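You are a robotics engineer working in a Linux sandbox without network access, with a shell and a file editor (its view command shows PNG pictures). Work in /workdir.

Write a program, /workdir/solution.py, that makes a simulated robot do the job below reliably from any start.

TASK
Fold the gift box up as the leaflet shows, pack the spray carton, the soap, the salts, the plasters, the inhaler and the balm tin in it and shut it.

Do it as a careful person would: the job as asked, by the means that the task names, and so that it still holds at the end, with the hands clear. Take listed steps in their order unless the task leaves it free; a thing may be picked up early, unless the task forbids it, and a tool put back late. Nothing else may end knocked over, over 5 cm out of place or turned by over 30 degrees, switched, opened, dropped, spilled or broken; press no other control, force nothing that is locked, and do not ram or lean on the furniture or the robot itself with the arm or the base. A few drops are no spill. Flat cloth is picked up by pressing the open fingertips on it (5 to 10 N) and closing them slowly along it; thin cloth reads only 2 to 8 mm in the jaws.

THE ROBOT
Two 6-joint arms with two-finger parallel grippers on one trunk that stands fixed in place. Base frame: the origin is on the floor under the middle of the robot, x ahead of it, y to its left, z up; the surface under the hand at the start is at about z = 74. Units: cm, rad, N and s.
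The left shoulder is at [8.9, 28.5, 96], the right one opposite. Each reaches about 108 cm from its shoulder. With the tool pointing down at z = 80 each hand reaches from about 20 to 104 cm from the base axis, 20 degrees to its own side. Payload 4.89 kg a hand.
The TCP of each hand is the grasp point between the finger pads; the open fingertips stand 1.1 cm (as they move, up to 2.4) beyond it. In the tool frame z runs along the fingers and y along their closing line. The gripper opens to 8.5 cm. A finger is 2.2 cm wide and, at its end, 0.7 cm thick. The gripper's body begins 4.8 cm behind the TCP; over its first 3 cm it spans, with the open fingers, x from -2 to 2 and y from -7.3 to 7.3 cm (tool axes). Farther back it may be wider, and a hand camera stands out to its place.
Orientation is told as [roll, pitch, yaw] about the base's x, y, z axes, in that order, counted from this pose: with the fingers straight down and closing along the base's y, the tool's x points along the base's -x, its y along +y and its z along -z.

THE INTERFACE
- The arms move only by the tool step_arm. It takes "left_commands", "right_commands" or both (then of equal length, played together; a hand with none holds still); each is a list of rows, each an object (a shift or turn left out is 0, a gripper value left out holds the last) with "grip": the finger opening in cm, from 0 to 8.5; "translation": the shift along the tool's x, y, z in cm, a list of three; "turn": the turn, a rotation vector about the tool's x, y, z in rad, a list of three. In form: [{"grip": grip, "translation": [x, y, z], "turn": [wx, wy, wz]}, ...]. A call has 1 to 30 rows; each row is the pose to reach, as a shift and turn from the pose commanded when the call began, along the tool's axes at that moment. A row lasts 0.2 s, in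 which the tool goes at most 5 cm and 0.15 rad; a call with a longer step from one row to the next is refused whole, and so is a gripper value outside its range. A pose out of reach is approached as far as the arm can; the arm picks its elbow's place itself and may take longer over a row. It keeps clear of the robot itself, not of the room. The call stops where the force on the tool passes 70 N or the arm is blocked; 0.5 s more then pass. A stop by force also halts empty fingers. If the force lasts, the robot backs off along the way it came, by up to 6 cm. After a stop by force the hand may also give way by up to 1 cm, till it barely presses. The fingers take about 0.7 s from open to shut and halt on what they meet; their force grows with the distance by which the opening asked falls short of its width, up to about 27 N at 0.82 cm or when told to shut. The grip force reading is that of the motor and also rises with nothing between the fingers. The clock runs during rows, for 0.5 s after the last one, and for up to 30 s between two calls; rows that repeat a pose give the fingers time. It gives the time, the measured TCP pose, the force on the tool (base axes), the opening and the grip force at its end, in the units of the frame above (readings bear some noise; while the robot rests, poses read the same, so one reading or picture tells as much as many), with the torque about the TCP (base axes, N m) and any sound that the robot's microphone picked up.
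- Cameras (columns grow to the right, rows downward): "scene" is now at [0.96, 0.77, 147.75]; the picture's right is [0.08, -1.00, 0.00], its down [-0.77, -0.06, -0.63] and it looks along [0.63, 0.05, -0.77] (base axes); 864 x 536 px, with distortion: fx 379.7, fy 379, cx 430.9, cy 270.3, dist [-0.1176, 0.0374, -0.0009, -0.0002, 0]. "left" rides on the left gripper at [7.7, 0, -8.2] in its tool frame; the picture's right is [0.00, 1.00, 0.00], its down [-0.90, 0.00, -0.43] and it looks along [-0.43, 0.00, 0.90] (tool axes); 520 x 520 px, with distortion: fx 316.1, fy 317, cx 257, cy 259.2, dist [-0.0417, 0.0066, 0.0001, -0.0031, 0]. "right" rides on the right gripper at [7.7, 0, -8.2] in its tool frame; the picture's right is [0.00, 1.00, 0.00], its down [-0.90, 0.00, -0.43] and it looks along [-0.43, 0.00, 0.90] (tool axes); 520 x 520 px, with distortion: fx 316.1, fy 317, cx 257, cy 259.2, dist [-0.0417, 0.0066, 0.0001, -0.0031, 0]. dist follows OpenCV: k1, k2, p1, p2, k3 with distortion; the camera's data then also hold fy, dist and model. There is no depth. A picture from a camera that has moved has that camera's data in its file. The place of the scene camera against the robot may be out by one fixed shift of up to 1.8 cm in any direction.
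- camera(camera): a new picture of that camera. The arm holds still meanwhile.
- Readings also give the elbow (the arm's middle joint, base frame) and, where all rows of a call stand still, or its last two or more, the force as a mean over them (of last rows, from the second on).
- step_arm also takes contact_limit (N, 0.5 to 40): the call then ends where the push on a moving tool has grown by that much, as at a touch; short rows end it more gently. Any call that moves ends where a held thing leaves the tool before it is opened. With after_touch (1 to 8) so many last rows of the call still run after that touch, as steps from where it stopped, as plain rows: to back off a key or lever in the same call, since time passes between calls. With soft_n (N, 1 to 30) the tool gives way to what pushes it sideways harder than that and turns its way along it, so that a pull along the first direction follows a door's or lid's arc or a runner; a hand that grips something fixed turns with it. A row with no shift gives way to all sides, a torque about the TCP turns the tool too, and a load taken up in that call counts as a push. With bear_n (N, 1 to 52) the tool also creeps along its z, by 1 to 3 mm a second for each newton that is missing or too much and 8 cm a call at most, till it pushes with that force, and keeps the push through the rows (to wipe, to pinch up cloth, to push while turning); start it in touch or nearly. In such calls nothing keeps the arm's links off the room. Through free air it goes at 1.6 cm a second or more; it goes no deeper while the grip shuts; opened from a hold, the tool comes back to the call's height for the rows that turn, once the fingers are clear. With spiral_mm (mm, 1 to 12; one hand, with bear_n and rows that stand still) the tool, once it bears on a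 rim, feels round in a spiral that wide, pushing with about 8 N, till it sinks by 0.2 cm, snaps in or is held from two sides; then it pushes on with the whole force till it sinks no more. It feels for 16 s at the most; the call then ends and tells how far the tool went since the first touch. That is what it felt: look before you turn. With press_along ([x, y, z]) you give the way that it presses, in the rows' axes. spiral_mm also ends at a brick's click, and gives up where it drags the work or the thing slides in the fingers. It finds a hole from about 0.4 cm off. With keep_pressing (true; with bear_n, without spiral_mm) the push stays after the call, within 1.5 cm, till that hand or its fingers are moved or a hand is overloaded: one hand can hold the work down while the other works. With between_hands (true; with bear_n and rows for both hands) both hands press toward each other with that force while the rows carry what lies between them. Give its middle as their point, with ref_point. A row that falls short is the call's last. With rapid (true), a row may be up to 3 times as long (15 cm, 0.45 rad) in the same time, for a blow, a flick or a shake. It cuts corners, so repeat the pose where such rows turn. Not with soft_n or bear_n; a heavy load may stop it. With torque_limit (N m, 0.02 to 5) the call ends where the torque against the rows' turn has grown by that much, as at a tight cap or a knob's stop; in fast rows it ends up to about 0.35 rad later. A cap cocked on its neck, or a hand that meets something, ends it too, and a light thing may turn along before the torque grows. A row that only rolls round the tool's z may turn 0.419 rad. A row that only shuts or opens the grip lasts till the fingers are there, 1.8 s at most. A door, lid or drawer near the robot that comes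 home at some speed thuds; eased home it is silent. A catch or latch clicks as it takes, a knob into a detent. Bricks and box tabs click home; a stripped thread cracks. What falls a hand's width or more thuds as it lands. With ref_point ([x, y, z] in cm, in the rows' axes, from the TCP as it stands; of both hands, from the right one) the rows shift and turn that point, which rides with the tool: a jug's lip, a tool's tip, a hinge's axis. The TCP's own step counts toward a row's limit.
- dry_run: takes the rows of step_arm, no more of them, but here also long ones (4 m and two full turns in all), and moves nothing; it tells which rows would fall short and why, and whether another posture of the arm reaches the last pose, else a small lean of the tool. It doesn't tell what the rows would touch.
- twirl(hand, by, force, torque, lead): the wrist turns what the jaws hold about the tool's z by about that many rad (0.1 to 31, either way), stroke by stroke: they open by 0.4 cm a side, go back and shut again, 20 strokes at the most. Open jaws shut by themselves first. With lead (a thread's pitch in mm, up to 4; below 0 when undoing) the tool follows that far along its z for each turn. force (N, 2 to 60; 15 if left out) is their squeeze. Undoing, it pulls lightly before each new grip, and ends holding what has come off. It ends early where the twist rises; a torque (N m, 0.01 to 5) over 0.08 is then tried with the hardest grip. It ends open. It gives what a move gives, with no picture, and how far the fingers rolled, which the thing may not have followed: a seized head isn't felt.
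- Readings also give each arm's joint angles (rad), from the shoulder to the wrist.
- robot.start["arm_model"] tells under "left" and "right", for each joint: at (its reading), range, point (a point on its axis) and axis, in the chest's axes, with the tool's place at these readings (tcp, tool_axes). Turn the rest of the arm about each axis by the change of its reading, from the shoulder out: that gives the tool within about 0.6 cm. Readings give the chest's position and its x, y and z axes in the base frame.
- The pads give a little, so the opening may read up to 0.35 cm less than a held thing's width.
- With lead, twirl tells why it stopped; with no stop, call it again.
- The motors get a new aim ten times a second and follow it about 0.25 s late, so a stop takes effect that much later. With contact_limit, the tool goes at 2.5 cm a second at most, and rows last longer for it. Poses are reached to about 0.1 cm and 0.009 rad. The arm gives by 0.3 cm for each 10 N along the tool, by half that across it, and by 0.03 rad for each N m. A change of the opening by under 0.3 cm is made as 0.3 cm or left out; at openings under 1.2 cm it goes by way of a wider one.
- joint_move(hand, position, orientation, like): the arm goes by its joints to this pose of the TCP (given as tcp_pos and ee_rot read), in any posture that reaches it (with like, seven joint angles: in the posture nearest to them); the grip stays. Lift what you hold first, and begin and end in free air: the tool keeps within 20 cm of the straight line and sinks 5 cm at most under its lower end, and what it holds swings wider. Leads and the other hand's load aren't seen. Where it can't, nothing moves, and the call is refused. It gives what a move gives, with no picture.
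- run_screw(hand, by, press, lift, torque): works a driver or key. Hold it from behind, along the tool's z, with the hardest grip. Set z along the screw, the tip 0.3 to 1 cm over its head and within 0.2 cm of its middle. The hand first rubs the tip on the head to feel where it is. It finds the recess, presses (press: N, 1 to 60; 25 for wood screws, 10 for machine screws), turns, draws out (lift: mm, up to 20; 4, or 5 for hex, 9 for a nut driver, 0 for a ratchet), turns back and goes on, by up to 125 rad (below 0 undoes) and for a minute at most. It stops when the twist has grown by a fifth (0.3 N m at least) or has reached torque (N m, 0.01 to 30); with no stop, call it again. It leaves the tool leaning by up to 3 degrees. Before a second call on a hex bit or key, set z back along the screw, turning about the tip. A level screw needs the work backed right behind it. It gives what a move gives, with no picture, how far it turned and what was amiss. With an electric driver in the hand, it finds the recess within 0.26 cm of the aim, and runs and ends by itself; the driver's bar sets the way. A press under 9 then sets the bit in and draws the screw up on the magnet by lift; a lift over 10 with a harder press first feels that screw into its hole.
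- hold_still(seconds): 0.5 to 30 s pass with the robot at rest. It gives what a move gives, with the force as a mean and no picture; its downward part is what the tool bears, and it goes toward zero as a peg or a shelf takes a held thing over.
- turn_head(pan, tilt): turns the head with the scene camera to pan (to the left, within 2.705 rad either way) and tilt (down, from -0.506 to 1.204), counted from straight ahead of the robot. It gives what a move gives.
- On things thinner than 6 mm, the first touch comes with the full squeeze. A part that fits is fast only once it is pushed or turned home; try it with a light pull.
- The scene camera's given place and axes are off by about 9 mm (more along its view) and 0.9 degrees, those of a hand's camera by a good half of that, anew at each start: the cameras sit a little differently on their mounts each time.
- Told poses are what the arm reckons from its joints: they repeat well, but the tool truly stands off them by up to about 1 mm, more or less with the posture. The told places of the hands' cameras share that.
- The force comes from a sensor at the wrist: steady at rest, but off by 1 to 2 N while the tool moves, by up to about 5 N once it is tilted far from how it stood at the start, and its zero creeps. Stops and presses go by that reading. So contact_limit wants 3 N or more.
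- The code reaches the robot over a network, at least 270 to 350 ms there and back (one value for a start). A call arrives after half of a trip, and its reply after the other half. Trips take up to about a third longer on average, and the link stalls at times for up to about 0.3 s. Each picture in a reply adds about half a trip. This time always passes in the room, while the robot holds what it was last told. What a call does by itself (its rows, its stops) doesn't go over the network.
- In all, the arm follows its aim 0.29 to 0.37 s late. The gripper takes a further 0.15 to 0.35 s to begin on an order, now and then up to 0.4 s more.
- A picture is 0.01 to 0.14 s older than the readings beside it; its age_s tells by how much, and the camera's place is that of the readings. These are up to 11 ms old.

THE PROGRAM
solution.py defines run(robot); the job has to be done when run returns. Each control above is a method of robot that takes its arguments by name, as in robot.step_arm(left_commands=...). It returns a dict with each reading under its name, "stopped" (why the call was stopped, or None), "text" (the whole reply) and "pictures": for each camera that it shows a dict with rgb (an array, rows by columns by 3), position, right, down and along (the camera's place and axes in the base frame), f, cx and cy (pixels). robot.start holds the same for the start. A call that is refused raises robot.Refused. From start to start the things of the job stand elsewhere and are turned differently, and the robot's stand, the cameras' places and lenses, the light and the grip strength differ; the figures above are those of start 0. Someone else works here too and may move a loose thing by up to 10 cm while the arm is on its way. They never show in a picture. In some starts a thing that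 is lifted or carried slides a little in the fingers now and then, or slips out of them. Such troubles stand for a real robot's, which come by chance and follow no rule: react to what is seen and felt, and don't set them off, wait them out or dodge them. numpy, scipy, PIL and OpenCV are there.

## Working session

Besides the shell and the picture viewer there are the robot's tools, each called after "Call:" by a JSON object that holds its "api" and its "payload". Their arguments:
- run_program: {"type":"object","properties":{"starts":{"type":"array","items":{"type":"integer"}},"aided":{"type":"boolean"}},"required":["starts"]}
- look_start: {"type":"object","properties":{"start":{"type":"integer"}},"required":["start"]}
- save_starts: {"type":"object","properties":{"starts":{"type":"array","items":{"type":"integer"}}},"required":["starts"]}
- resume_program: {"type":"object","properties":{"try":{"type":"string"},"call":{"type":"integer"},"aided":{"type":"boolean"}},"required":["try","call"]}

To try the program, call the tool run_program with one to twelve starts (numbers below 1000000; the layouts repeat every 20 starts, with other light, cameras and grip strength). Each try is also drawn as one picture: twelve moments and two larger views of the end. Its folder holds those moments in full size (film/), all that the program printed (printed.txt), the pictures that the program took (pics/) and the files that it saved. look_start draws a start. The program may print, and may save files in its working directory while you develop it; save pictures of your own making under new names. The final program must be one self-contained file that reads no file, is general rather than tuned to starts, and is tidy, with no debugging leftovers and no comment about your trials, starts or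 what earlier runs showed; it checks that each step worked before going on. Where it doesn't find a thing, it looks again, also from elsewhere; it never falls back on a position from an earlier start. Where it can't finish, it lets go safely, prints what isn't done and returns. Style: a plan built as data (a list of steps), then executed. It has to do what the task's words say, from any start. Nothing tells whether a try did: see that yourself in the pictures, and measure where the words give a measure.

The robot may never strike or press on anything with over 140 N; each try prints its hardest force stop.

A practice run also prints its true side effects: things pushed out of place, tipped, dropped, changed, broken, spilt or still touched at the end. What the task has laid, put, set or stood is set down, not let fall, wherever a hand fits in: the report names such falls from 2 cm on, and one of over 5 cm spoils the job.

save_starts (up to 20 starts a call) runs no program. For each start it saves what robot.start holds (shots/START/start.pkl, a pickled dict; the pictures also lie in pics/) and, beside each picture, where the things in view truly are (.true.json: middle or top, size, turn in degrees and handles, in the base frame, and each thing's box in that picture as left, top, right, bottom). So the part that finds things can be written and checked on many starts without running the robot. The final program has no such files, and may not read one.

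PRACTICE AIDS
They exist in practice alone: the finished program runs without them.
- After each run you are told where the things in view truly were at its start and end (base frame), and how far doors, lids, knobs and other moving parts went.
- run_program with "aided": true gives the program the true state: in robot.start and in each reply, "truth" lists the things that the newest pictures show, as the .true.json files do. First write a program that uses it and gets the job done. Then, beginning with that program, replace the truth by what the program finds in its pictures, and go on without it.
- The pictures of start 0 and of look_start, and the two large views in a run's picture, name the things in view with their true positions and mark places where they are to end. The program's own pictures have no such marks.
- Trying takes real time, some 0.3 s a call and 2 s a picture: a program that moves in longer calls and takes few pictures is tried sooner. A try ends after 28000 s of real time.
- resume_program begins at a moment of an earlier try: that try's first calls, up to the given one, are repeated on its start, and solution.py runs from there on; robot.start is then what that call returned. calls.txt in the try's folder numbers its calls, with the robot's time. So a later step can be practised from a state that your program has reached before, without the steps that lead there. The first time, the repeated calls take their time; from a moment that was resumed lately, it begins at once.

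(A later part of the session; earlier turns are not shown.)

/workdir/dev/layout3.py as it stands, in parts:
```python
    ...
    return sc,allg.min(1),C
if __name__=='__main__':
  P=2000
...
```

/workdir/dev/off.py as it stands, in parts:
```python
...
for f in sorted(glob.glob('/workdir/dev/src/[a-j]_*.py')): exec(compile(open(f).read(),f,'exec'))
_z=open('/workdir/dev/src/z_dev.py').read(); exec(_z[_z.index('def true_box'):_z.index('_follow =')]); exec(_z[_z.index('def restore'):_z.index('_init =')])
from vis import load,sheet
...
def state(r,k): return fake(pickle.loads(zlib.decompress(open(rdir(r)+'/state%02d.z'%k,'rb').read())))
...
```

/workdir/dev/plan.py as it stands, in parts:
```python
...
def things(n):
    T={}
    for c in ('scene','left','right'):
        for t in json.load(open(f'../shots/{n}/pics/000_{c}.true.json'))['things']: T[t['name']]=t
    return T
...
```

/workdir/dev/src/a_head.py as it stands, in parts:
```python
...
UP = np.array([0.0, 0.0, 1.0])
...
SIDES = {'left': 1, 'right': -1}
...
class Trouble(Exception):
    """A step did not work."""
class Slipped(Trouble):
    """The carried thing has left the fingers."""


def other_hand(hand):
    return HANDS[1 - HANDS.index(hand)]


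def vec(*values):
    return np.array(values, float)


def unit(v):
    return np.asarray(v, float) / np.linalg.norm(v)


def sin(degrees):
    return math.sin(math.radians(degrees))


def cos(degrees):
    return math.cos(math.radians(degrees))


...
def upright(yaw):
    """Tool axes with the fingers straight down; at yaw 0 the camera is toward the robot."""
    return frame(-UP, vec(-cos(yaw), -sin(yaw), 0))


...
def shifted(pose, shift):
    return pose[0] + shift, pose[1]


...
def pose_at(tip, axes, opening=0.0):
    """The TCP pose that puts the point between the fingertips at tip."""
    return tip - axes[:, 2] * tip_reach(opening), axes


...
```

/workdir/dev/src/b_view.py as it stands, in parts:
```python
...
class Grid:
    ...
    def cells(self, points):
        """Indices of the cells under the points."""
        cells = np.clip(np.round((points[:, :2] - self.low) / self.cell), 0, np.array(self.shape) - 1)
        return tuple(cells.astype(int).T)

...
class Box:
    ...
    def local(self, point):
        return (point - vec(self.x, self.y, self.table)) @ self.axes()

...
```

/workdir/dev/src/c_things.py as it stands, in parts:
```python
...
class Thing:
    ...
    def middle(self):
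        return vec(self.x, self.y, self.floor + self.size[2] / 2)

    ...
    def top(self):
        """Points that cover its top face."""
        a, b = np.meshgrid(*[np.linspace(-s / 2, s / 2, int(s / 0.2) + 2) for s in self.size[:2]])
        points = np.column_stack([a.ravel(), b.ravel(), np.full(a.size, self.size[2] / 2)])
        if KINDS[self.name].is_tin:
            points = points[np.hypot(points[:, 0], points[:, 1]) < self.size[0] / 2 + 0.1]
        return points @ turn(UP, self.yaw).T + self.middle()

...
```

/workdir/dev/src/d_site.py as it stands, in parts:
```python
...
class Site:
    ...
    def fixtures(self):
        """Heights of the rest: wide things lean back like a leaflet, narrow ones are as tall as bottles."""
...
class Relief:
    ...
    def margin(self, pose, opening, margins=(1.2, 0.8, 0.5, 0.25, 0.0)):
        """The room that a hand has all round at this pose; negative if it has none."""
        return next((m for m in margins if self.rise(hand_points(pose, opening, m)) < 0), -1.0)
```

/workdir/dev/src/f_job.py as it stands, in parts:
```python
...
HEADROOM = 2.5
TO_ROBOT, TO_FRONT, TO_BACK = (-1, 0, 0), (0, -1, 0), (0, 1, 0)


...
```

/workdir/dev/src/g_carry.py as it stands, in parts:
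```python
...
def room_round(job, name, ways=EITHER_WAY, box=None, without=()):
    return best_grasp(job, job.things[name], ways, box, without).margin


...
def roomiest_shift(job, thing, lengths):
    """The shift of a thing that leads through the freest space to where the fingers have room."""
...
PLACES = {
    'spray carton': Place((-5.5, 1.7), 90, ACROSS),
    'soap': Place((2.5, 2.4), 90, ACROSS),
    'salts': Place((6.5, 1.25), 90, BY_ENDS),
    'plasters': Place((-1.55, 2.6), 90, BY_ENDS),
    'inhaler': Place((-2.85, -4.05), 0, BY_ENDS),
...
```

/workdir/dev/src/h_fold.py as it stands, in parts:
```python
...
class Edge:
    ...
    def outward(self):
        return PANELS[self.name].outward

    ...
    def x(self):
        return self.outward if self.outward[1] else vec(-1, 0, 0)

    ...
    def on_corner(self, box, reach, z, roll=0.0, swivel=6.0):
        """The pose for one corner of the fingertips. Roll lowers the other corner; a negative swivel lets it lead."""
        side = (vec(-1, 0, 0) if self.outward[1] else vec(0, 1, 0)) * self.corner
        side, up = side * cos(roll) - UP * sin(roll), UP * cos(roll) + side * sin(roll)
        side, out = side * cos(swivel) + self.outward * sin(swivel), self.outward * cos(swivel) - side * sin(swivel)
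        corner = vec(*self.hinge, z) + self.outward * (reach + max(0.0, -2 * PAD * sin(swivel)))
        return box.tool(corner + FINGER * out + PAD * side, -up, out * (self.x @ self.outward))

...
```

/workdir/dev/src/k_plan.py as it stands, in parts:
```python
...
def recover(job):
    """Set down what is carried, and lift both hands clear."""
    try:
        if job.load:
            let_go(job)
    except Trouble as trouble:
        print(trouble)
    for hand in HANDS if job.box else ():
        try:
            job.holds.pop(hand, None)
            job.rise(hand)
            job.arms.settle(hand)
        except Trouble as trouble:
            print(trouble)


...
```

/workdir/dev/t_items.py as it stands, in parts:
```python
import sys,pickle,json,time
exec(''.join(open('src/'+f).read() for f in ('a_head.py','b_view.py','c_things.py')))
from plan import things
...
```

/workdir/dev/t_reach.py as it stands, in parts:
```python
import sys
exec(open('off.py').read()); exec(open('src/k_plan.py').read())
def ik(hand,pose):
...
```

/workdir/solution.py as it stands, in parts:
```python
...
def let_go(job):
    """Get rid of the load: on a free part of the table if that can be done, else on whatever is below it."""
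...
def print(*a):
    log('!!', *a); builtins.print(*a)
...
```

```bash
cd /workdir/dev && cat src/b_view.py
```

```text
# ---------------------------------------------------------------- pictures

class Camera:
    """What is learnt about one camera: how it really sits, and how it shows the table's wood."""

    def __init__(self, shift, tilt):
        self.mount = np.zeros(6)
        self.slack = vec(shift, shift, shift, tilt, tilt, tilt)
        self.wood = vec(0.2, -0.34, 5.0)


class View:
    """One picture, with its colours told as differences from the table's wood."""

    def __init__(self, picture, camera):
        self.camera = camera
        self.told_place = np.asarray(picture['position'], float)
        self.told_axes = np.column_stack([picture[key] for key in ('right', 'down', 'along')])
        self.focal = vec(picture['f'], picture.get('fy', picture['f']))
        self.centre = vec(picture['cx'], picture['cy'])
        self.dist = np.asarray(picture.get('dist', np.zeros(5)), float)
        logs = np.log(cv2.GaussianBlur(picture['rgb'].astype(np.float32), (0, 0), 0.7) + 6)
        tint = np.dstack([logs[..., 0] - logs[..., 1], logs[..., 2] - logs[..., 1], logs.mean(2)])
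        woody = (abs(tint - camera.wood) < (0.14, 0.17, 0.8)).all(2)
        if woody.mean() > 0.06:
            camera.wood = np.median(tint[woody], 0).astype(float)
        self.red, self.blue, self.light = np.moveaxis(tint - camera.wood, 2, 0).astype(np.float32)
        self.wood = (abs(self.red) < 0.17) & (abs(self.blue) < 0.2) & (self.light > -1.1)
        self.card = (self.red < -0.3) & (abs(self.blue) < 0.27)
        self.mat = (self.red < -0.36) & (self.blue > 0.38) & (self.blue < 0.59) & (self.light < 0.2)
        self.white = (abs(self.red + 0.19) < 0.13) & (self.blue > 0.19) & (self.blue < 0.42) & (self.light > -0.45)
        share, total = (cv2.blur(image.astype(np.float32), (121, 121)) for image in (self.wood, self.wood * self.light))
        self.glare = self.light > total / (share + 1e-3) + 0.22
        self.fixtures = np.zeros_like(self.wood)

    def pose(self, mount=None):
        mount = self.camera.mount if mount is None else mount
        return (self.told_place + self.told_axes @ mount[:3],
                self.told_axes @ cv2.Rodrigues(np.radians(mount[3:]))[0])

    def project(self, points, mount=None):
        """Pixels of points in the base frame; far outside the picture for those out of sight."""
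        place, axes = self.pose(mount)
        local = (points - place) @ axes
        x, y = np.moveaxis(local[..., :2] / np.maximum(local[..., 2:], 1e-3), -1, 0)
        k1, k2, p1, p2, k3 = self.dist
        r = x * x + y * y
        bend = 1 + r * (k1 + r * (k2 + r * k3))
        pixels = np.stack([x * bend + 2 * p1 * x * y + p2 * (r + 2 * x * x),
                           y * bend + p1 * (r + 2 * y * y) + 2 * p2 * x * y], -1) * self.focal + self.centre
        return np.where((r < 2.5)[..., None], pixels, -1000.0)

    def rays(self, pixels):
        matrix = np.array([[self.focal[0], 0, self.centre[0]], [0, self.focal[1], self.centre[1]], [0, 0, 1]])
        flat = cv2.undistortPoints(np.asarray(pixels, float).reshape(-1, 1, 2), matrix, self.dist)[:, 0]
        return np.column_stack([flat, np.ones(len(flat))]) @ self.pose()[1].T

    def on_level(self, points, z):
        """Where the lines of sight through the points meet a level plane."""
        place = self.pose()[0]
        sight = points - place
        return place + sight * (z - place[2]) / np.minimum(sight[..., 2:], -1e-3)

    def shows(self, pixels, margin=4):
        return ((pixels > margin) & (pixels < np.array(self.red.shape[::-1]) - 1 - margin)).all(-1)

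    @staticmethod
    def sample(image, pixels):
        pixels = pixels.astype(np.float32)
        return cv2.remap(image.astype(np.float32), pixels[..., 0], pixels[..., 1], cv2.INTER_LINEAR)


class Grid:
    """Square cells over the table."""

    def __init__(self, low, high, cell, z):
        self.low, self.cell = np.asarray(low, float), cell
        x, y = np.meshgrid(*[np.arange(a, b, cell) for a, b in zip(low, high)], indexing='ij')
        self.points = np.dstack([x, y, np.full_like(x, z)])
        self.shape = x.shape

    def paint(self, polygons):
        mask = np.zeros(self.shape, np.uint8)
        for polygon in polygons:
            cells = (polygon[:, :2] - self.low) / self.cell
            cv2.fillPoly(mask, [np.round(cells[:, ::-1] * 16).astype(np.int32)], 1, shift=4)
        return mask > 0

    def cells(self, points):
        """Indices of the cells under the points."""
        cells = np.clip(np.round((points[:, :2] - self.low) / self.cell), 0, np.array(self.shape) - 1)
        return tuple(cells.astype(int).T)

    def distance_to(self, mask):
        return cv2.distanceTransform((~mask).astype(np.uint8), cv2.DIST_L2, 5) * self.cell

    def joined(self, mask, point):
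        """The part of the mask that hangs together with a point."""
        labels = cv2.connectedComponents(mask.astype(np.uint8))[1]
        return mask & (labels == labels[self.cells(point[None])])

    def opened(self, mask, width):
        """The mask without its parts that are narrower than width."""
        kernel = np.ones((int(width / self.cell / 2) * 2 + 1,) * 2, np.uint8)
        return cv2.morphologyEx(mask.astype(np.uint8), cv2.MORPH_OPEN, kernel) > 0


# ---------------------------------------------------------------- the box

CARD = 0.3


class Panel:
    """One face of the blank. Its outline starts and ends at the crease that joins it to its parent."""

    def __init__(self, parent, outward, outline, creases=()):
        self.parent = parent
        self.outline = np.array(outline, float)
        self.outward = vec(*outward, 0)
        self.hinge = vec(*self.outline[[0, -1]].mean(0), 0)
        self.axis = np.cross(self.outward, UP)
        ends = np.roll(self.outline, -1, 0)
        handed = np.sign(np.sum(self.outline[:, 0] * ends[:, 1] - self.outline[:, 1] * ends[:, 0]))
        edge = []
        for index, (a, b) in enumerate(zip(self.outline, ends)):
            length = np.linalg.norm(b - a)
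            along = (b - a) / length
            cut = index not in creases and index < len(ends) - 1
            for s in np.linspace(0.35, length - 0.35, int(length / 0.6)):
                edge.append([*(a + along * s), 0, *along, 0, handed * along[1], -handed * along[0], 0, cut])
        edge = np.array(edge)
        self.edge, self.along, self.normal, self.cut = edge[:, :3], edge[:, 3:6], edge[:, 6:9], edge[:, 9] > 0
        self.grid = Grid(self.outline.min(0) - 0.2, self.outline.max(0) + 0.2, 0.05, 0)
        self.mask = self.grid.paint([self.outline])
        self.surface = self.grid.points[::4, ::4][self.mask[::4, ::4]]

    def contains(self, points):
        return self.mask[self.grid.cells(points)]


def mirrored(half):
    return half + [(-u, v) for u, v in reversed(half)]


def cut_blank():
    """The blank's panels, parents first."""
    panels = {
        'base': Panel(None, (0, 1), mirrored([(9.65, -7.15), (9.65, 7.15)]), (0, 1, 2)),
        'front wall': Panel('base', (0, -1), mirrored([(9.85, -7.15), (9.85, -11.98)]), (1,)),
        'wall top': Panel('front wall', (0, -1), mirrored([(9.5, -11.98), (9.5, -12.65)]), (1,)),
        'inner wall': Panel('wall top', (0, -1), mirrored(
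            [(9.45, -12.65), (9.05, -17.1), (6.9, -17.1), (6.8, -17.4), (3.7, -17.4), (3.6, -17.1)])),
        'back wall': Panel('base', (0, 1), mirrored([(9.65, 7.15), (9.65, 11.95)]), (1,)),
        'lid': Panel('back wall', (0, 1), mirrored([(9.2, 11.95), (9.2, 25.25)]), (0, 1, 2)),
        'flap': Panel('lid', (0, 1), mirrored([(8.7, 25.25), (7.57, 29.2)])),
    }
    for name, s in (('far', 1), ('near', -1)):
        side = name + ' side'
        outline = [(9.65, -6.84), (14.44, -6.84), (14.44, 6.84), (9.65, 6.84)]
        panels[side] = Panel('base', (s, 0), [(s * u, v) for u, v in outline], (0, 2))
        for end, t, length in (('front', -1, 12.72), ('back', 1, 12.33)):
            outline = [(9.95, 6.84), (9.95, length), (13.2, length), (14.24, length - 2), (14.24, 6.84)]
            panels[f'{name} {end} ear'] = Panel(side, (0, t), [(s * u, t * v) for u, v in outline])
        outline = [(9.2, 12.55), (10.2, 12.9), (11.3, 13.9), (12.3, 15.3), (13.12, 17.0), (13.12, 23.1), (9.2, 24.6)]
        panels[name + ' wing'] = Panel('lid', (s, 0), [(s * u, v) for u, v in outline])
    return panels


PANELS = cut_blank()


@dataclass
class Box:
    """Where the box is, how far each of its creases is folded, and whether it is tipped back on its lid."""
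    x: float
    y: float
    yaw: float
    lid_side: int
    table: float
    angles: dict
    tipped: bool = False

    def folded(self, angles):
        return replace(self, angles={**self.angles, **angles})

    def axes(self):
        return turn(UP, self.yaw) * (1, self.lid_side, 1)

    def point(self, local):
        return np.asarray(local, float) @ self.axes().T + (self.x, self.y, self.table)

    def way(self, *local):
        return self.axes() @ local

    def local(self, point):
        return (point - vec(self.x, self.y, self.table)) @ self.axes()

    def tool(self, tip, z=(0, 0, -1), x=(-1, 0, 0), opening=0.0):
        """The TCP pose for fingertips at tip and the tool's z and x, all told in the box frame."""
        return pose_at(self.point(tip), frame(self.way(*z), self.way(*x)), opening)

    def placements(self):
        """For each panel, the axes and origin that take its flat coordinates to the base frame."""
        placed = {'base': (self.axes(), self.point((0, 0, CARD / 2)))}
        for name, panel in PANELS.items():
            if panel.parent:
                axes, origin = placed[panel.parent]
                folded = axes @ turn(panel.axis, self.angles.get(name, 0))
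                placed[name] = folded, origin + (axes - folded) @ panel.hinge
        if self.tipped:
            (base_axes, base), (lid_axes, lid) = placed['base'], placed['lid']
            tilt = base_axes @ lid_axes.T
            placed = {name: (tilt @ axes, base + tilt @ (origin - lid)) for name, (axes, origin) in placed.items()}
        return placed

    def faces(self):
        return [PANELS[name].outline @ axes[:, :2].T + origin for name, (axes, origin) in self.placements().items()]

    def surface(self):
        """Points that cover all panels."""
        return np.vstack([PANELS[name].surface @ axes.T + origin for name, (axes, origin) in self.placements().items()])


def card_depth(placed, eye, targets):
    """At what share of the way to each target the line of sight first meets the card."""
    nearest = np.full(len(targets), np.inf)
    for name, (axes, origin) in placed.items():
        start, sight = (eye - origin) @ axes, (targets - eye) @ axes
        share = (math.copysign(CARD / 2, start[2]) - start[2]) / np.where(sight[:, 2] == 0, 1e-9, sight[:, 2])
        hit = (share > 0) & PANELS[name].contains(start + sight * share[:, None])
        nearest = np.where(hit, np.minimum(nearest, share), nearest)
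    return nearest


class Edges:
    """The box's edges that a view should show, matched with the card's borders in it within reach (cm)."""

    def __init__(self, box, view, reach):
        self.view = view
        placed, eye = box.placements(), view.pose()[0]
        parts = []
        for index, (panel, (axes, origin)) in enumerate(zip(PANELS.values(), placed.values())):
            eye_height, count = (eye - origin) @ axes[:, 2], len(panel.edge)
            face = UP * math.copysign(CARD / 2, eye_height)
            if abs(eye_height) > 1.2:
                parts.append((np.full(count, index), panel.edge + face, (panel.edge + face) @ axes.T + origin,
                              panel.along @ axes.T, panel.normal @ axes.T, np.tile(-2 * axes @ face, (count, 1)),
                              panel.cut))
        owner, flat, points, along, normal, through, cut = map(np.concatenate, zip(*parts))
        scale = view.focal[0] / np.linalg.norm(points - eye, axis=1)
        pixels = view.project(points)
        tangent = view.project(points + 0.05 * along) - pixels
        across = tangent[:, ::-1] * (1, -1) / (np.linalg.norm(tangent, axis=1, keepdims=True) + 1e-9)
        cut_shown = cut & (np.sum((eye - points) * normal, 1) > 0)
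        outward = view.project(points + 0.1 * normal + cut_shown[:, None] * through) - pixels
        across *= np.sign(np.sum(across * outward, 1))[:, None]
        cut_width = cut_shown * np.sum(across * (view.project(points + through) - pixels), 1)
        shown = view.shows(pixels) & (np.linalg.norm(tangent, axis=1) > 0.015 * scale)
        shown &= card_depth(placed, eye, points) > 0.99
        open_behind = np.isinf(card_depth(placed, eye, eye + view.rays(pixels + 3 * across)))
        shown &= open_behind | (cut_width > 2.2)
        offset, found, missing = self.search(pixels, across, reach * scale)
        keep = shown & found
        self.owner, self.flat, self.across = owner[keep], flat[keep], across[keep]
        self.target = (pixels + across * offset[:, None])[keep]
        self.noise = np.hypot(0.6, 0.3 * reach * scale[keep])
        self.missed = pixels[shown & missing]
        self.found, self.missing = len(self.target), len(self.missed)

    def search(self, pixels, across, reach):
        """Along each edge's normal, the nearest place where green gives way to bare card or wood."""
        half = int(min(reach.max(), 40) + 4)
        steps = np.arange(-half, half + 1.0)
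        spots = pixels[:, None] + across[:, None] * steps[:, None]
        red, blue, light = (View.sample(image, spots) for image in (self.view.red, self.view.blue, self.view.light))
        green, bare = red < -0.31, (red > -0.22) & (blue < 0.22) & (light > -1.0)

        def at(image, shift):
            return image[:, 3 + shift:image.shape[1] - 3 + shift]

        border = at(green, 0) & ~at(green, 1) & at(green & (blue < 0.3), -2) & (at(bare, 1) | at(bare, 2) | at(bare, 3))
        offsets = steps[3:-3] + (-0.31 - at(red, 0)) / np.maximum(at(red, 1) - at(red, 0), 1e-3)
        offsets = np.where(border & self.view.shows(spots[:, 3:-3]), offsets, 1e3)
        offset = offsets[np.arange(len(offsets)), abs(offsets).argmin(1)]
        found = abs(offset) < np.maximum(reach, 1.2)
        unhidden = ((green & (blue < 0.3)) | bare)[:, half - 3:half + 4].all(1)
        return offset, found, ~found & unhidden

    def support(self):
        return self.found / (self.found + self.missing + 1)

    def score(self):
        return self.found - self.missing

    def agrees(self):
        return self.found >= 15 and self.support() > 0.7

    def errors(self, placed, mount):
        axes, origins = (np.array(part)[self.owner] for part in zip(*placed.values()))
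        points = np.einsum('nij,nj->ni', axes, self.flat) + origins
        return np.sum((self.view.project(points, mount) - self.target) * self.across, 1) / self.noise


def fit_box(box, matches, slack, prior=None, cameras=()):
    """Fit the box's place, the angles named in slack and the given cameras' mounts to matched edges."""
    def unknowns(b):
        return [b.x, b.y, b.yaw] + [b.angles.get(name, 0) for name in slack]

    def unpack(values):
        moved = replace(box, x=values[0], y=values[1], yaw=values[2]).folded(dict(zip(slack, values[3:])))
        return moved, dict(zip(cameras, values[3 + len(slack):].reshape(-1, 6)))

    def residuals(values):
        moved, mounts = unpack(values)
        placed = moved.placements()
        return np.concatenate([edges.errors(placed, mounts.get(edges.view.camera)) for edges in matches])

    start = np.concatenate([unknowns(box)] + [camera.mount for camera in cameras])
    centre = np.concatenate([unknowns(prior or box), np.zeros(6 * len(cameras))])
    sigma = np.concatenate([[1.0, 1.0, 3.0], list(slack.values())] + [camera.slack for camera in cameras])
    moved, mounts = unpack(robust_fit(residuals, start, centre, sigma, 6 if cameras else 4))
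    for camera, mount in mounts.items():
        camera.mount = mount
    return moved


def track_box(box, view, reaches, slack=None, cameras=()):
    """Follow the box from a guess, matching its edges ever more closely; gives it with those edges."""
    prior = box
    for reach in reaches:
        box = fit_box(box, [Edges(box, view, reach)], slack or {}, prior, cameras)
    return box, Edges(box, view, reaches[-1])


def search_box(guesses, view, span):
    """The guess, shifted by up to span, that covers the most green and the least wood."""
    first = guesses[0]
    middle, cell, size = vec(first.x, first.y), 0.4, 36
    wide, narrow = (Grid(middle - r, middle + r, cell, first.table) for r in (size + span, size))
    evidence = view.sample(view.card * 1.0 - view.wood, view.project(wide.points))
    best = []
    for guess in guesses:
        shadow = narrow.paint([view.on_level(face, guess.table) for face in guess.faces()])
        scores = cv2.matchTemplate(evidence, shadow.astype(np.float32), cv2.TM_CCORR)
        shift = np.array(np.unravel_index(scores.argmax(), scores.shape)) * cell - span
        best.append((scores.max(), replace(guess, x=guess.x + shift[0], y=guess.y + shift[1])))
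    return max(best, key=lambda pair: pair[0])[1]


def refine_box(guess, view):
    """The best of the fits that start from a guess, some trusting it more and some less."""
    slack = dict.fromkeys(guess.angles, 3.0)
    tracks = [track_box(guess, view, reaches, slack) for reaches in ((0.25, 0.2), (0.5, 0.3, 0.2), (0.9, 0.45, 0.2))]
    return max(tracks, key=lambda track: track[1].score())


def scan_crease(box, view, name):
    """The box with one crease at the angle that the view bears out best; in doubt, near the one expected."""
    expected = box.angles.get(name, 0)
    guesses = [box.folded({name: float(angle)}) for angle in range(-12, 112, 3)]
    if name == 'back wall':
        guesses += [replace(guess, tipped=not box.tipped) for guess in guesses if 5 < guess.angles[name] < 50]
    return max(guesses, key=lambda guess: Edges(guess, view, 0.3).score() - 0.04 * abs(guess.angles[name] - expected))


def locate_box(box, view, creases):
    """Fit a box that may have crept a little, and whose named creases may stand anyhow; None if nothing fits."""
    for search in (False, True):
        guess = search_box([box], view, 3) if search else box
        tracks = [refine_box(guess, view)]
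        for start in (guess, replace(tracks[0][0], angles=box.angles)) if creases else ():
            for name in creases:
                start = scan_crease(start, view, name)
            tracks.append(refine_box(start, view))
        best, edges = max(tracks, key=lambda track: track[1].score())
        if edges.agrees():
            return best
    return None
```

```bash
cd /workdir/dev && cat src/c_things.py src/d_site.py; awk 'length>120' src/[a-y]*.py; python3 -m pyflakes --version
```

```text
# ---------------------------------------------------------------- the things to pack

@dataclass(frozen=True)
class Kind:
    size: tuple
    colour: object
    is_tin: bool = False


KINDS = {
    'spray carton': Kind((8.2, 3.3, 3.3), lambda v: (v.red < -0.1) & (v.blue > np.where(v.light > 0.2, 0.42, 0.59))),
    'soap': Kind((5.5, 3.6, 2.0), lambda v: v.white),
    'salts': Kind((4.5, 3.2, 2.2), lambda v: (v.red > -0.05) & (v.red < v.blue) & (v.blue > 0.2) & (v.blue < 0.53)),
    'plasters': Kind((6.0, 3.4, 1.7), lambda v: (v.red < 0.12) & (v.red > -0.3) & (v.blue < -0.35)),
    'inhaler': Kind((7.2, 2.2, 2.2), lambda v: (v.red > 0.15) & (v.blue < -0.2)),
    'balm tin': Kind((3.7, 3.7, 1.8), lambda v: (v.red > 0.36) & (v.blue > -0.1) & (v.blue < 0.34), True),
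}


@dataclass
class Thing:
    """A thing as it rests: yaw is the way of its length, size its length, width and height."""
    name: str
    x: float
    y: float
    yaw: float
    floor: float
    size: tuple
    score: float = 0.0

    def middle(self):
        return vec(self.x, self.y, self.floor + self.size[2] / 2)

    def distance(self, other):
        return math.hypot(self.x - other.x, self.y - other.y)

    def painted(self):
        return solid(self.name, self.size, painted=True) @ turn(UP, self.yaw).T + self.middle()

    def blocks(self, points):
        local = (points - self.middle()) @ turn(UP, self.yaw)
        return bool(np.any(np.all(abs(local[:, :2]) < np.divide(self.size[:2], 2), 1)
                           & (local[:, 2] < self.size[2] / 2 + 0.4)))

    def top(self):
        """Points that cover its top face."""
        a, b = np.meshgrid(*[np.linspace(-s / 2, s / 2, int(s / 0.2) + 2) for s in self.size[:2]])
        points = np.column_stack([a.ravel(), b.ravel(), np.full(a.size, self.size[2] / 2)])
        if KINDS[self.name].is_tin:
            points = points[np.hypot(points[:, 0], points[:, 1]) < self.size[0] / 2 + 0.1]
        return points @ turn(UP, self.yaw).T + self.middle()

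    def is_in(self, view):
        """Whether the view shows it at this place."""
        pixels = view.project(self.top())[None]
        own = KINDS[self.name].colour(view) | view.glare | view.white
        return view.sample(own, pixels).mean() > 0.3 and view.sample(view.card, pixels).mean() < 0.3


def solid(name, size, painted=False):
    """Corner points of a thing about its middle, or of its coloured part: of the tin that is only the lid."""
    if KINDS[name].is_tin:
        ring = [(cos(a), sin(a)) for a in range(0, 360, 15)]
        if size[0] == size[1]:
            return np.array([(a, b, c) for a, b in ring for c in (0.05 if painted else -1, 1)]) * size / 2
        return np.array([(a, c, b) for a, b in ring for c in (-1, 1)]) * size / 2
    return np.array([(a, b, c) for a in (-1, 1) for b in (-1, 1) for c in (-1, 1)]) * size / 2


def resting_sizes(name):
    """The sizes that a thing shows lying flat and lying on its narrow side."""
    a, b, c = KINDS[name].size
    return list(dict.fromkeys([(a, b, c), (a, c, b)]))


def blobs(view, name, colour, scale, near):
    """Outlines of the patches that have the colour and about a thing's area, at scale pixels a cm."""
    kernel = cv2.getStructuringElement(cv2.MORPH_ELLIPSE, (int(scale * 0.25) * 2 + 1,) * 2)
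    a, b, c = KINDS[name].size
    off_fixtures = cv2.morphologyEx((colour & ~view.fixtures).astype(np.uint8), cv2.MORPH_OPEN, kernel)
    for mask in (colour, off_fixtures, colour | view.glare, ~(view.wood | view.card)):
        closed = cv2.morphologyEx(mask.astype(np.uint8), cv2.MORPH_CLOSE, kernel)
        closed = cv2.morphologyEx(closed, cv2.MORPH_OPEN, np.ones((3, 3), np.uint8))
        for contour in cv2.findContours(closed, cv2.RETR_LIST, cv2.CHAIN_APPROX_NONE)[0]:
            hull = cv2.convexHull(contour)
            area = cv2.contourArea(hull)
            if not 0.2 * b * c < area / scale ** 2 < 4 * a * b or area < 25:
                continue
            if near is not None and np.linalg.norm(hull[:, 0].mean(0) - near[0]) > near[1] * scale:
                continue
            left, top, width, height = cv2.boundingRect(hull)
            if colour[top:top + height, left:left + width].sum() < 0.2 * area:
                continue
            ring = np.vstack([hull[:, 0], hull[:1, 0]]).astype(float)
            run = np.concatenate([[0], np.cumsum(np.linalg.norm(np.diff(ring, axis=0), axis=1))])
            stops = np.linspace(0, run[-1], 60, endpoint=False)
            yield np.column_stack([np.interp(stops, run, ring[:, 0]), np.interp(stops, run, ring[:, 1])])


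def outside_by(outline, corners):
    """How far each outline point lies outside the hull of the corners, in pixels."""
    hull = corners[cv2.convexHull(corners.astype(np.float32), returnPoints=False)[:, 0]]
    sides = np.roll(hull, -1, 0) - hull
    normals = sides[:, ::-1] * (1, -1) / (np.linalg.norm(sides, axis=1, keepdims=True) + 1e-9)
    return np.max(outline @ normals.T - np.sum(hull * normals, 1), 1)


def fit_outline(view, outline, corners_at, start, sigma):
    """Fit a solid's pose to an outline; gives the pose and the share of the outline and area that agree."""
    scale = view.focal[0] / np.linalg.norm(corners_at(start).mean(0) - view.pose()[0])
    noise = math.hypot(0.7, 0.06 * scale)
    values = start
    for slack in (3 * noise, noise):
        def residuals(x):
            gaps = outside_by(outline, view.project(corners_at(x)))
            return (gaps - np.clip(gaps.mean(), -1.3, 0.7)) / slack
        values = robust_fit(residuals, values, start, sigma, 5)
    agree = np.mean(1 / (1 + (residuals(values) / 1.8) ** 4))
    areas = [cv2.contourArea(cv2.convexHull(p.astype(np.float32))) for p in (outline, view.project(corners_at(values)))]
    return values, agree * min(1.0, 1.2 * min(areas) / max(areas))


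def fit_thing(view, outline, name, floor, size, shown):
    """The ways in which a thing, or the shown ones of its corners, may fit an outline."""
    plan = view.on_level(view.pose()[0] + view.rays(outline), floor + 0.7 * size[2])[:, :2]
    (x, y), (a, b), yaw = cv2.minAreaRect(plan.astype(np.float32))
    if 0.5 * size[0] < max(a, b) < 3 * size[0]:
        yaw += 0 if a > b else 90
        for first in (yaw, yaw + 90) if max(a, b) < 1.5 * min(a, b) else (yaw,):
            pose, score = fit_outline(view, outline, lambda p: Thing(name, *p, floor, size).painted()[shown],
                                      vec(x, y, first), vec(1, 1, 20))
            yield Thing(name, *pose, floor, size, score)


def spot_thing(view, name, floor, near=None, sizes=None, alone=True):
    """Matches of a thing in a view, the best first; with near = (point, radius), only those about there.

    A thing that lies alone has to have the table or the card round it. A tin that lies upside down shows a white disc.
    """
    eye, axes = view.pose()
    aim = near[0] if near else view.on_level(eye + axes[:, 2], floor)
    scale = view.focal[0] / np.linalg.norm(aim - eye)
    kind, matches = KINDS[name], []
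    looks = [(kind.colour(view), sizes or [kind.size], slice(None))]
    if kind.is_tin and kind.size in (sizes or ()):
        looks.append((view.white, [kind.size], slice(1, None, 2)))
    for colour, possible_sizes, shown in looks:
        for outline in blobs(view, name, colour, scale, near and (view.project(aim), near[1])):
            outward = outline - outline.mean(0)
            beside = outline + outward / np.linalg.norm(outward, axis=1, keepdims=True) * 0.7 * scale
            on_table = view.sample(view.wood | view.card | view.mat, beside[None]).mean() if alone else 1.0
            if on_table < 0.3 or not view.shows(outline, 2).all():
                continue
            for size in possible_sizes:
                trust = min(1.0, 0.6 + 0.45 * on_table) * (1.0 if size == kind.size else 0.92)
                matches += [replace(thing, score=thing.score * trust)
                            for thing in fit_thing(view, outline, name, floor, size, shown)]
    distinct = []
    for thing in sorted(matches, key=lambda match: -match.score):
        if all(thing.distance(other) > 3 for other in distinct):
            distinct.append(thing)
    return distinct


# ---------------------------------------------------------------- room on the table

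def hand_points(pose, opening, margin):
    """Points on the undersides of the fingers, knuckles, palm, camera and wrist, grown sideways by margin."""
    half = opening / 2
    slabs = [(0.0, -1.1, 1.1, half + 1.3), (2.6, -1.9, 1.9, half + 1.6), (3.3, -1.9, 1.9, half + 2.3),
             (4.2, -1.9, 1.9, half + 3.1), (5.6, -1.9, 1.9, 5.0 + 0.55 * half), (7.0, -3.8, 3.8, 3.8),
             (10.0, 0.0, 9.8, 2.8), (20.0, -6.0, 6.0, 6.0)]
    parts = []
    for level, back, front, side in slabs:
        pitch = 0.4 if level < 5 else 0.9
        x, y = np.meshgrid(*[np.linspace(a - margin, b + margin, int((b - a + 2 * margin) / pitch) + 2)
                             for a, b in ((back, front), (-side, side))])
        parts.append(np.column_stack([x.ravel(), y.ravel(), np.full(x.size, tip_reach(opening) - level)]))
    return np.vstack(parts) @ pose[1].T + pose[0]


class Site:
    """Where the pictures have shown bare table. What is not bare counts as something standing there."""

    def __init__(self, box, overview):
        self.table = box.table
        self.grid = grid = Grid((15, -90), (115, 90), 0.35, box.table)
        self.middle = vec(box.x, box.y)
        lit = overview.wood & (overview.light > -0.4) | overview.card
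        top = grid.joined(grid.opened(overview.sample(lit, overview.project(grid.points)) > 0.5, 3), self.middle)
        x, y = grid.points[..., 0], grid.points[..., 1]
        columns = top.any(0) & (abs(y[0] - box.y) < 45)
        edge_x, edge_y = x[top.argmax(0), 0][columns], y[0][columns]
        line = robust_fit(lambda p: p[0] + p[1] * edge_y - edge_x, (np.median(edge_x), 0),
                          vec(np.median(edge_x), 0), vec(5, 0.1), 8)
        self.behind_edge = x - line[0] - line[1] * y
        self.wood = grid.distance_to(grid.paint(box.faces())) < 0.8
        self.mat = np.zeros(grid.shape, bool)
        self.visited = np.zeros(grid.shape, bool)

    def add(self, view, shows_arms=False):
        """Take in the wood and the blue mat that a view shows; the arms' joints have the mat's colour."""
        pixels = view.project(self.grid.points)
        plain = view.wood & (view.red > -0.1) & (view.blue < 0.11) & (view.light > -0.65)
        self.wood |= self.grid.opened(view.sample(plain, pixels) > 0.5, 1.5)
        if not shows_arms:
            self.mat |= self.grid.opened(view.sample(view.mat, pixels) > 0.5, 2.2)

    def explain(self, thing):
        """What has hidden the table here was one of the things to pack."""
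        self.visited[self.grid.cells(thing.top())] = True

    def fixtures(self):
        """Heights of the rest: wide things lean back like a leaflet, narrow ones are as tall as bottles."""
        grid = self.grid
        bare = grid.joined(self.wood | (grid.distance_to(self.mat) < 2.8) | (self.behind_edge < 2.5), self.middle)
        hidden = grid.opened(~bare, 1.5)
        wide = hidden & (grid.distance_to(grid.opened(hidden, 11)) < 1.2)
        narrow = grid.opened(hidden & ~wide & (grid.distance_to(self.visited) > 1.4), 1.2)
        overhang = int(13 / grid.cell)
        wide = cv2.dilate(wide.astype(np.uint8), np.ones((overhang, 1)), anchor=(0, overhang - 1)) > 0
        x = grid.points[..., 0]
        behind_foot = x - np.maximum.accumulate(np.where(wide, x[0], x), 0)
        return np.where(wide, np.minimum(1 + 2.1 * behind_foot, 27.0), narrow * 7.3)

    def fixtures_in(self, view):
        """The pixels of a view whose lines of sight end under the fixtures."""
        rows, columns = view.wood.shape
        pixels = np.dstack(np.meshgrid(np.arange(1, columns, 3), np.arange(1, rows, 3)))
        ends = view.on_level(view.pose()[0] + view.rays(pixels), self.table)
        covered = (self.grid.distance_to(self.fixtures() > 0) < 0.5)[self.grid.cells(ends)]
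        return cv2.resize(covered.reshape(pixels.shape[:2]).astype(np.uint8), (columns, rows)) > 0


class Relief:
    """The height of everything on the table."""

    def __init__(self, site, things=(), box=None):
        self.grid = site.grid
        self.heights = site.table + site.fixtures()
        for points in [thing.top() for thing in things] + ([box.surface() + UP * CARD / 2] if box else []):
            np.maximum.at(self.heights, self.grid.cells(points), points[:, 2])

    def rise(self, points):
        """How far the points would have to rise to be clear."""
        return float(np.max(self.heights[self.grid.cells(points)] - points[:, 2]))

    def margin(self, pose, opening, margins=(1.2, 0.8, 0.5, 0.25, 0.0)):
        """The room that a hand has all round at this pose; negative if it has none."""
        return next((m for m in margins if self.rise(hand_points(pose, opening, m)) < 0), -1.0)
python3.13: No module named pyflakes
```

```bash
cd /workdir/dev && python3 - <<'EOF'
import re
def sub(f,a,b,n=1):
    s=open('src/'+f).read(); assert s.count(a)>=1,(f,a); open('src/'+f,'w').write(s.replace(a,b) if n==0 else s.replace(a,b,n))
sub('f_job.py',"TO_ROBOT, TO_FRONT, TO_BACK = (-1, 0, 0), (0, -1, 0), (0, 1, 0)\n","")
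sub('b_view.py',"CARD = 0.3\n","CARD = 0.3\nTO_ROBOT, TO_FRONT, TO_BACK = (-1, 0, 0), (0, -1, 0), (0, 1, 0)\n")
sub('b_view.py',"x=(-1, 0, 0), opening","x=TO_ROBOT, opening")
sub('h_fold.py',"return self.outward if self.outward[1] else vec(-1, 0, 0)","return self.outward if self.outward[1] else vec(*TO_ROBOT)")
sub('h_fold.py',"side = (vec(-1, 0, 0) if self.outward[1] else vec(0, 1, 0)) * self.corner","side = vec(*(TO_ROBOT if self.outward[1] else TO_BACK)) * self.corner")
sub('k_plan.py',"""        except Trouble as trouble:
            print(f'{step.title}: {trouble}')""","""        except FAILURES as trouble:
            print(f'{step.title}: {trouble}')""")
sub('k_plan.py',"""            let_go(job)
    except Trouble as trouble:""","""            let_go(job)
    except FAILURES as trouble:""")
sub('a_head.py','''    """The carried thing has left the fingers."""

''','''    """The carried thing has left the fingers."""


# A picture that shows nothing of use can also leave a fit without a solution.
FAILURES = (Trouble, ValueError, cv2.error)

''')
EOF
./mk real && python3 - <<'EOF'
import ast,collections,re
src=open('/workdir/solution.py').read(); t=ast.parse(src)
names=collections.Counter(re.findall(r'[A-Za-z_]\w*',src))
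for n in ast.walk(t):
    if isinstance(n,(ast.FunctionDef,ast.ClassDef)) and names[n.name]<2: print('unused def',n.name)
    if isinstance(n,ast.FunctionDef):
        used={x.id for x in ast.walk(n) if isinstance(x,ast.Name) and isinstance(x.ctx,ast.Load)}
        for x in ast.walk(n):
            if isinstance(x,ast.Name) and isinstance(x.ctx,ast.Store) and x.id not in used and x.id!='_': print('unused local',n.name,x.id)
        for a in n.args.args:
            if a.arg not in used and a.arg!='self': print('unused arg',n.name,a.arg)
    if isinstance(n,ast.Attribute) and isinstance(n.ctx,ast.Store) and names[n.attr]<2: print('unused attr',n.attr)
for n in t.body:
    if isinstance(n,ast.Assign):
        for x in ast.walk(n):
            if isinstance(x,ast.Name) and isinstance(x.ctx,ast.Store) and names[x.id]<2: print('unused const',x.id)
for w in ('astuple','re','math','Rotation'): print(w,names[w])
print(len(src.splitlines()), max(map(len,src.splitlines())))
EOF
sed -n 18,34p ../solution.py
```

```text
astuple 2
re 2
math 17
Rotation 6
2025 120


class Trouble(Exception):
    """A step did not work."""


class Slipped(Trouble):
    """The carried thing has left the fingers."""


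# A picture that shows nothing of use can also leave a fit without a solution.
FAILURES = (Trouble, ValueError, cv2.error)


def other_hand(hand):
    return HANDS[1 - HANDS.index(hand)]
```

```bash
cd /workdir/dev && python3 - <<'EOF'
def sub(f,a,b):
    s=open('src/'+f).read(); assert s.count(a)>=1,(f,a); open('src/'+f,'w').write(s.replace(a,b))
sub('a_head.py','''class Slipped(Trouble):
    """The carried thing has left the fingers."""


''','')
for f in ('e_arms.py','g_carry.py','z_dev.py'): sub(f,'Slipped(','Trouble(')
EOF
./mk real; cat off.py; sed -n 130,200p src/z_dev.py; ls ../runs/087_start61 | head -50 | tr '\n' ' '
```

```text
import sys,pickle,json,time,glob,zlib
for f in sorted(glob.glob('/workdir/dev/src/[a-j]_*.py')): exec(compile(open(f).read(),f,'exec'))
_z=open('/workdir/dev/src/z_dev.py').read(); exec(_z[_z.index('def true_box'):_z.index('_follow =')]); exec(_z[_z.index('def restore'):_z.index('_init =')])
from vis import load,sheet
np.set_printoptions(suppress=True,precision=2,linewidth=200)
D=type('D',(),dict(truth={},calls=0))
def rdir(r): return sorted(glob.glob('/workdir/runs/%s*'%r),key=len)[0]
def looks(r):
    out=[]
    with open(rdir(r)+'/looks.pkl','rb') as f:
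        while True:
            try: out.append(pickle.load(f))
            except EOFError: break
    fs=sorted(glob.glob(rdir(r)+'/pics/*.png'),key=lambda f:int(f.split('/')[-1].split('_')[0]))[-len(out):]
    for l,f in zip(out,fs): assert l['camera'] in f; l['pic']=load(f)
    return out
def fake(state):
    j=Job.__new__(Job); j.cameras={'scene': Camera(1.5, 1.2), 'left': Camera(0.6, 0.6), 'right': Camera(0.6, 0.6)}; j.arms=type('A',(),{})(); j.site=None
    restore(j,state); return j
def state(r,k): return fake(pickle.loads(zlib.decompress(open(rdir(r)+'/state%02d.z'%k,'rb').read())))
def overlay(pic,view,box=None,edges=None,things=(),text='',s=1):
    im=cv2.resize((255*(pic['rgb']/255.)**0.8).astype(np.uint8),None,fx=s,fy=s,interpolation=cv2.INTER_CUBIC)
    P=lambda p:np.round(((p+0.5)*s-0.5)*16).astype(np.int32)
    if box:
        for f in box.faces():
            q=view.project(np.vstack([np.linspace(a,b,8) for a,b in zip(f,np.roll(f,-1,0))]))
            for a,b in zip(q,q[1:]):
                if min(a.min(),b.min())>-900: cv2.line(im,P(a),P(b),(255,0,255),1,cv2.LINE_AA,4)
    if edges:
        for p in edges.target: cv2.circle(im,P(p),24,(255,255,0),-1,cv2.LINE_AA,4)
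        for p in edges.missed if hasattr(edges,'missed') else (): cv2.circle(im,P(p),24,(255,0,0),-1,cv2.LINE_AA,4)
    for t in things:
        c=t if isinstance(t,np.ndarray) else t.painted()
        cv2.polylines(im,[P(cv2.convexHull(view.project(c).astype(np.float32))[:,0])],True,(0,255,255),1,cv2.LINE_AA,4)
    cv2.putText(im,text,(4,14),0,0.45,(255,255,255),1); return im
    return r
def true_box(job):
    T = D.truth
    if 'gift box' not in T: return None
    c = T['gift box']['centre']; y = []; angles = {}
    for n, t in T.items():
        if n[9:] in ('front wall', 'wall top', 'inner wall', 'back wall', 'lid', 'lid flap'): y.append(math.degrees(math.atan(t['axis'][1] / t['axis'][0])))
        if n[9:] in ('left side', 'right side'): y.append(math.degrees(math.atan(-t['axis'][0] / t['axis'][1])))
        if 'now' in t:
            far = 'left' if job.box.lid_side < 0 else 'right'
            m = n[9:].replace('lid flap', 'flap').replace('lid wing', 'wing').replace(far, 'far').replace(other_hand(far), 'near')
            angles[m] = t['now']
    if T['gift box'].get('tilt', 0) > 4:
        if 'gift box lid' not in T: return None
        c = vec(*T['gift box lid']['pivot']) - 11.95 * job.box.way(0, 1, 0)
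    return Box(c[0], c[1], np.mean(y) if y else wrap(T['gift box']['yaw'], 180), job.box.lid_side, 74.0, angles)
def short(n): return ''.join(w[0] for w in n.split()) if ' ' in n else n
def box_error(job):
    t = true_box(job)
    if t is None: return 'no truth'
    e = t.local(vec(job.box.x, job.box.y, 74))
    off = ' '.join('%s %.0f/%.0f' % (short(n), job.box.angles.get(n, 0), a) for n, a in t.angles.items() if abs(a - job.box.angles.get(n, 0)) > 3.5)
    return 'err %.2f %.2f %.1f %s' % (e[0], e[1], job.box.yaw - t.yaw, off)
_follow = Job.follow_box
def follow(self, view):
    ok = _follow(self, view); e = Edges(self.box, view, 0.2)
    log('   pic', D.pic, 'ok' if ok else 'LOST', e.found, e.missing, box_error(self), *['T%s/%s' % (int(self.box.tipped), D.truth.get('gift box', {}).get('tilt'))] * bool(self.box.tipped or D.truth.get('gift box', {}).get('tilt')), *['| %s=%.0f' % (short(n), self.box.angles[n]) for n in self.unsure])
    t = true_box(self)
    if t and len(self.packed) == 6 and not D.listed:
        D.listed = True
        log('   in box', *['%s %s %.0f t%s' % (n[:4], t.local(vec(*D.truth[n]['centre'])), wrap(D.truth[n].get('yaw', 0) - t.yaw, 90), D.truth[n].get('tilt')) for n in KINDS if n in D.truth])
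    return ok
Job.follow_box = follow
def dump(job, full=True):
    s = dict(box=job.box and vars(job.box).copy(), cameras={k: (c.mount.copy(), c.wood.copy()) for k, c in job.cameras.items()},
             things={k: vars(t).copy() for k, t in job.things.items()}, packed=set(job.packed), seen=set(job.seen), holds=dict(job.holds), unsure=job.unsure, calls=D.calls, clicks=job.arms.clicks)
    if full and job.site:
        s['site'] = {k: (v.astype(np.float16) if k == 'behind_edge' else v) for k, v in vars(job.site).items() if k != 'grid'}
        s['aim'] = dict(job.arms.aim)
    return s
def restore(job, s):
    job.box = Box(**s['box']); job.things = {k: Thing(**t) for k, t in s['things'].items()}; job.packed = s['packed']; job.holds = s['holds']; job.seen = s.get('seen', set()); job.unsure = s.get('unsure', ())
    for k, (m, w) in s['cameras'].items(): job.cameras[k].mount, job.cameras[k].wood = m, w
    if 'site' in s:
        job.site = Site.__new__(Site); vars(job.site).update(s['site']); job.site.grid = Grid((15, -90), (115, 90), 0.35, job.site.table)
        job.site.behind_edge = job.site.behind_edge.astype(float); job.arms.aim = s['aim']
    D.calls = s['calls']; job.arms.clicks = s['clicks']
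_init = Job.__init__
def init(self, robot):
    _init(self, robot); D.job = self
    if RESUME: restore(self, pickle.loads(zlib.decompress(base64.b64decode(RESUME[1]))))
Job.__init__ = init
_attempt = attempt
def attempt(job, step):
    k = PLAN.index(step)
    if RESUME and k < RESUME[0] or STOP_AFTER is not None and k > STOP_AFTER: return True
    with open('state%02d.z' % k, 'wb') as f: f.write(zlib.compress(pickle.dumps(dump(job))))
    log('%d %s: call %d t %.0f' % (k, step.title, D.calls, job.arms.reading['t']))
    ok = _attempt(job, step)
    if k == 0 and ok:
        log('   table %.2f' % job.box.table, box_error(job), *[c.mount for c in job.cameras.values()], sorted(set(KINDS) - set(job.things)))
    with open('state%02d.z' % (k + 1), 'wb') as f: f.write(zlib.compress(pickle.dumps(dump(job))))
    return ok
calls.txt film film.png log.txt looks.pkl pics printed.txt solution.py state00.z state01.z state02.z state03.z state04.z state05.z state06.z state07.z state08.z state09.z state10.z state11.z state12.z state13.z state14.z state15.z state16.z state17.z state18.z state19.z state20.z state21.z state22.z state23.z state24.z state25.z state26.z 
```

```bash
cd /workdir/dev && cat > t_zone.py <<'EOF'
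from off import *
from multiprocessing import Pool
def one(r):
    rng=np.random.default_rng(0); out=[]
    j=state(r,19); fx=j.site.fixtures(); j.site.fixtures=lambda:fx
    names=list(PLACES)
    for i,n in enumerate(names):
        t0=j.things[n]; gone=names[:i]
        for _ in range(24):
            a,d=rng.uniform(0,360),rng.uniform(5,10)
            t=replace(t0,x=t0.x+d*cos(a),y=t0.y+d*sin(a))
            rel=j.relief([n,*gone]); top=t.top(); h=rel.heights[rel.grid.cells(top)]-j.box.table
            u,v,_=j.box.local(t.middle())
            loc=j.box.local(top); under=(abs(loc[:,0])<10)&(loc[:,1]>12)&(loc[:,1]<24)
            if (h[~under]>0.1).any() or j.site.behind_edge[rel.grid.cells(top)].min()<0: continue
            j.things[n]=t
            m=room_round(j,n,without=[o for o in names if o!=n]); kind='ok'
            if m<0:
                relief=j.relief(names); shift=roomiest_shift(j,t,(3,6)); p=t.middle()+UP*t.size[2]/2+0.4*unit(shift)
                best=max(relief.margin(shifted(pose_at(p,upright(y)),UP*0.0),0) for y in (0,30,-30,60,-60,90,-90,120,-120))
                kind='drag' if best>=0 else ('under' if under.any() else 'lid' if abs(u)<16 and 5<v<30 else 'fixture')
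            hand='left' if t.y>j.box.y else 'right'
            if math.hypot(t.x-6,t.y-SIDES[hand]*42)>92: kind='far'
            out.append((kind,n,round(u),round(v)))
        j.things[n]=t0
    return r,out
if __name__=='__main__':
    rs=[d.split('/')[-1] for d in sorted(glob.glob('/workdir/runs/08[67]*'))]
    import collections; tot=collections.Counter()
    for r,out in Pool(6).map(one,rs):
        c=collections.Counter(o[0] for o in out); tot+=c; print(r,dict(c),[o for o in out if o[0] not in('ok','drag')][:5])
    print(tot)
EOF
nproc; time python3 t_zone.py
```

```text
2
086_start35 {'ok': 131, 'drag': 1} []
086_start39 {'ok': 120, 'under': 2, 'drag': 5} [('under', 'spray carton', 8, 24), ('under', 'balm tin', 12, 12)]
086_start40 {'ok': 110, 'drag': 4, 'fixture': 7, 'under': 2} [('fixture', 'soap', 29, 1), ('fixture', 'soap', 26, 2), ('under', 'plasters', -12, 22), ('under', 'plasters', -9, 25), ('fixture', 'balm tin', 22, 2)]
086_start42 {'ok': 128, 'drag': 3} []
086_start51 {'ok': 134, 'drag': 3} []
086_start54 {'ok': 122, 'drag': 3, 'under': 2} [('under', 'inhaler', -11, 24), ('under', 'inhaler', -11, 22)]
087_start43 {'ok': 123, 'drag': 1, 'under': 3, 'lid': 1, 'fixture': 1} [('under', 'soap', 7, 22), ('under', 'soap', 6, 22), ('lid', 'soap', 14, 20), ('under', 'soap', 11, 19), ('fixture', 'plasters', 25, -22)]
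087_start45 {'ok': 113, 'under': 1, 'fixture': 1, 'drag': 1} [('under', 'salts', -8, 23), ('fixture', 'balm tin', 17, -38)]
087_start46 {'ok': 121, 'drag': 6, 'under': 1} [('under', 'inhaler', 11, 22)]
087_start47 {'ok': 130, 'drag': 2} []
087_start58 {'ok': 119, 'far': 6, 'drag': 2, 'fixture': 1} [('far', 'salts', 26, 27), ('far', 'salts', 26, 40), ('far', 'salts', 28, 32), ('far', 'salts', 27, 36), ('far', 'salts', 26, 36)]
087_start61 {'ok': 107, 'drag': 8, 'far': 6, 'fixture': 6} [('far', 'soap', 44, -15), ('fixture', 'plasters', 21, 32), ('fixture', 'plasters', 19, 30), ('far', 'balm tin', 51, -26), ('far', 'balm tin', 50, -22)]
087_start64 {'drag': 5, 'ok': 109, 'fixture': 3} [('fixture', 'spray carton', 17, -30), ('fixture', 'inhaler', 50, 14), ('fixture', 'inhaler', 51, 14)]
Counter({'ok': 1567, 'drag': 44, 'fixture': 19, 'far': 12, 'under': 11, 'lid': 1})
real	0m58.572s
user	1m48.315s
sys	0m0.206s
```

```bash
cd /workdir/dev && ./mk real && rm -rf src_bak14 && cp -r src src_bak14 && cp ../solution.py final_v14.py && grep -c "open(" ../solution.py
```

```text
0
```

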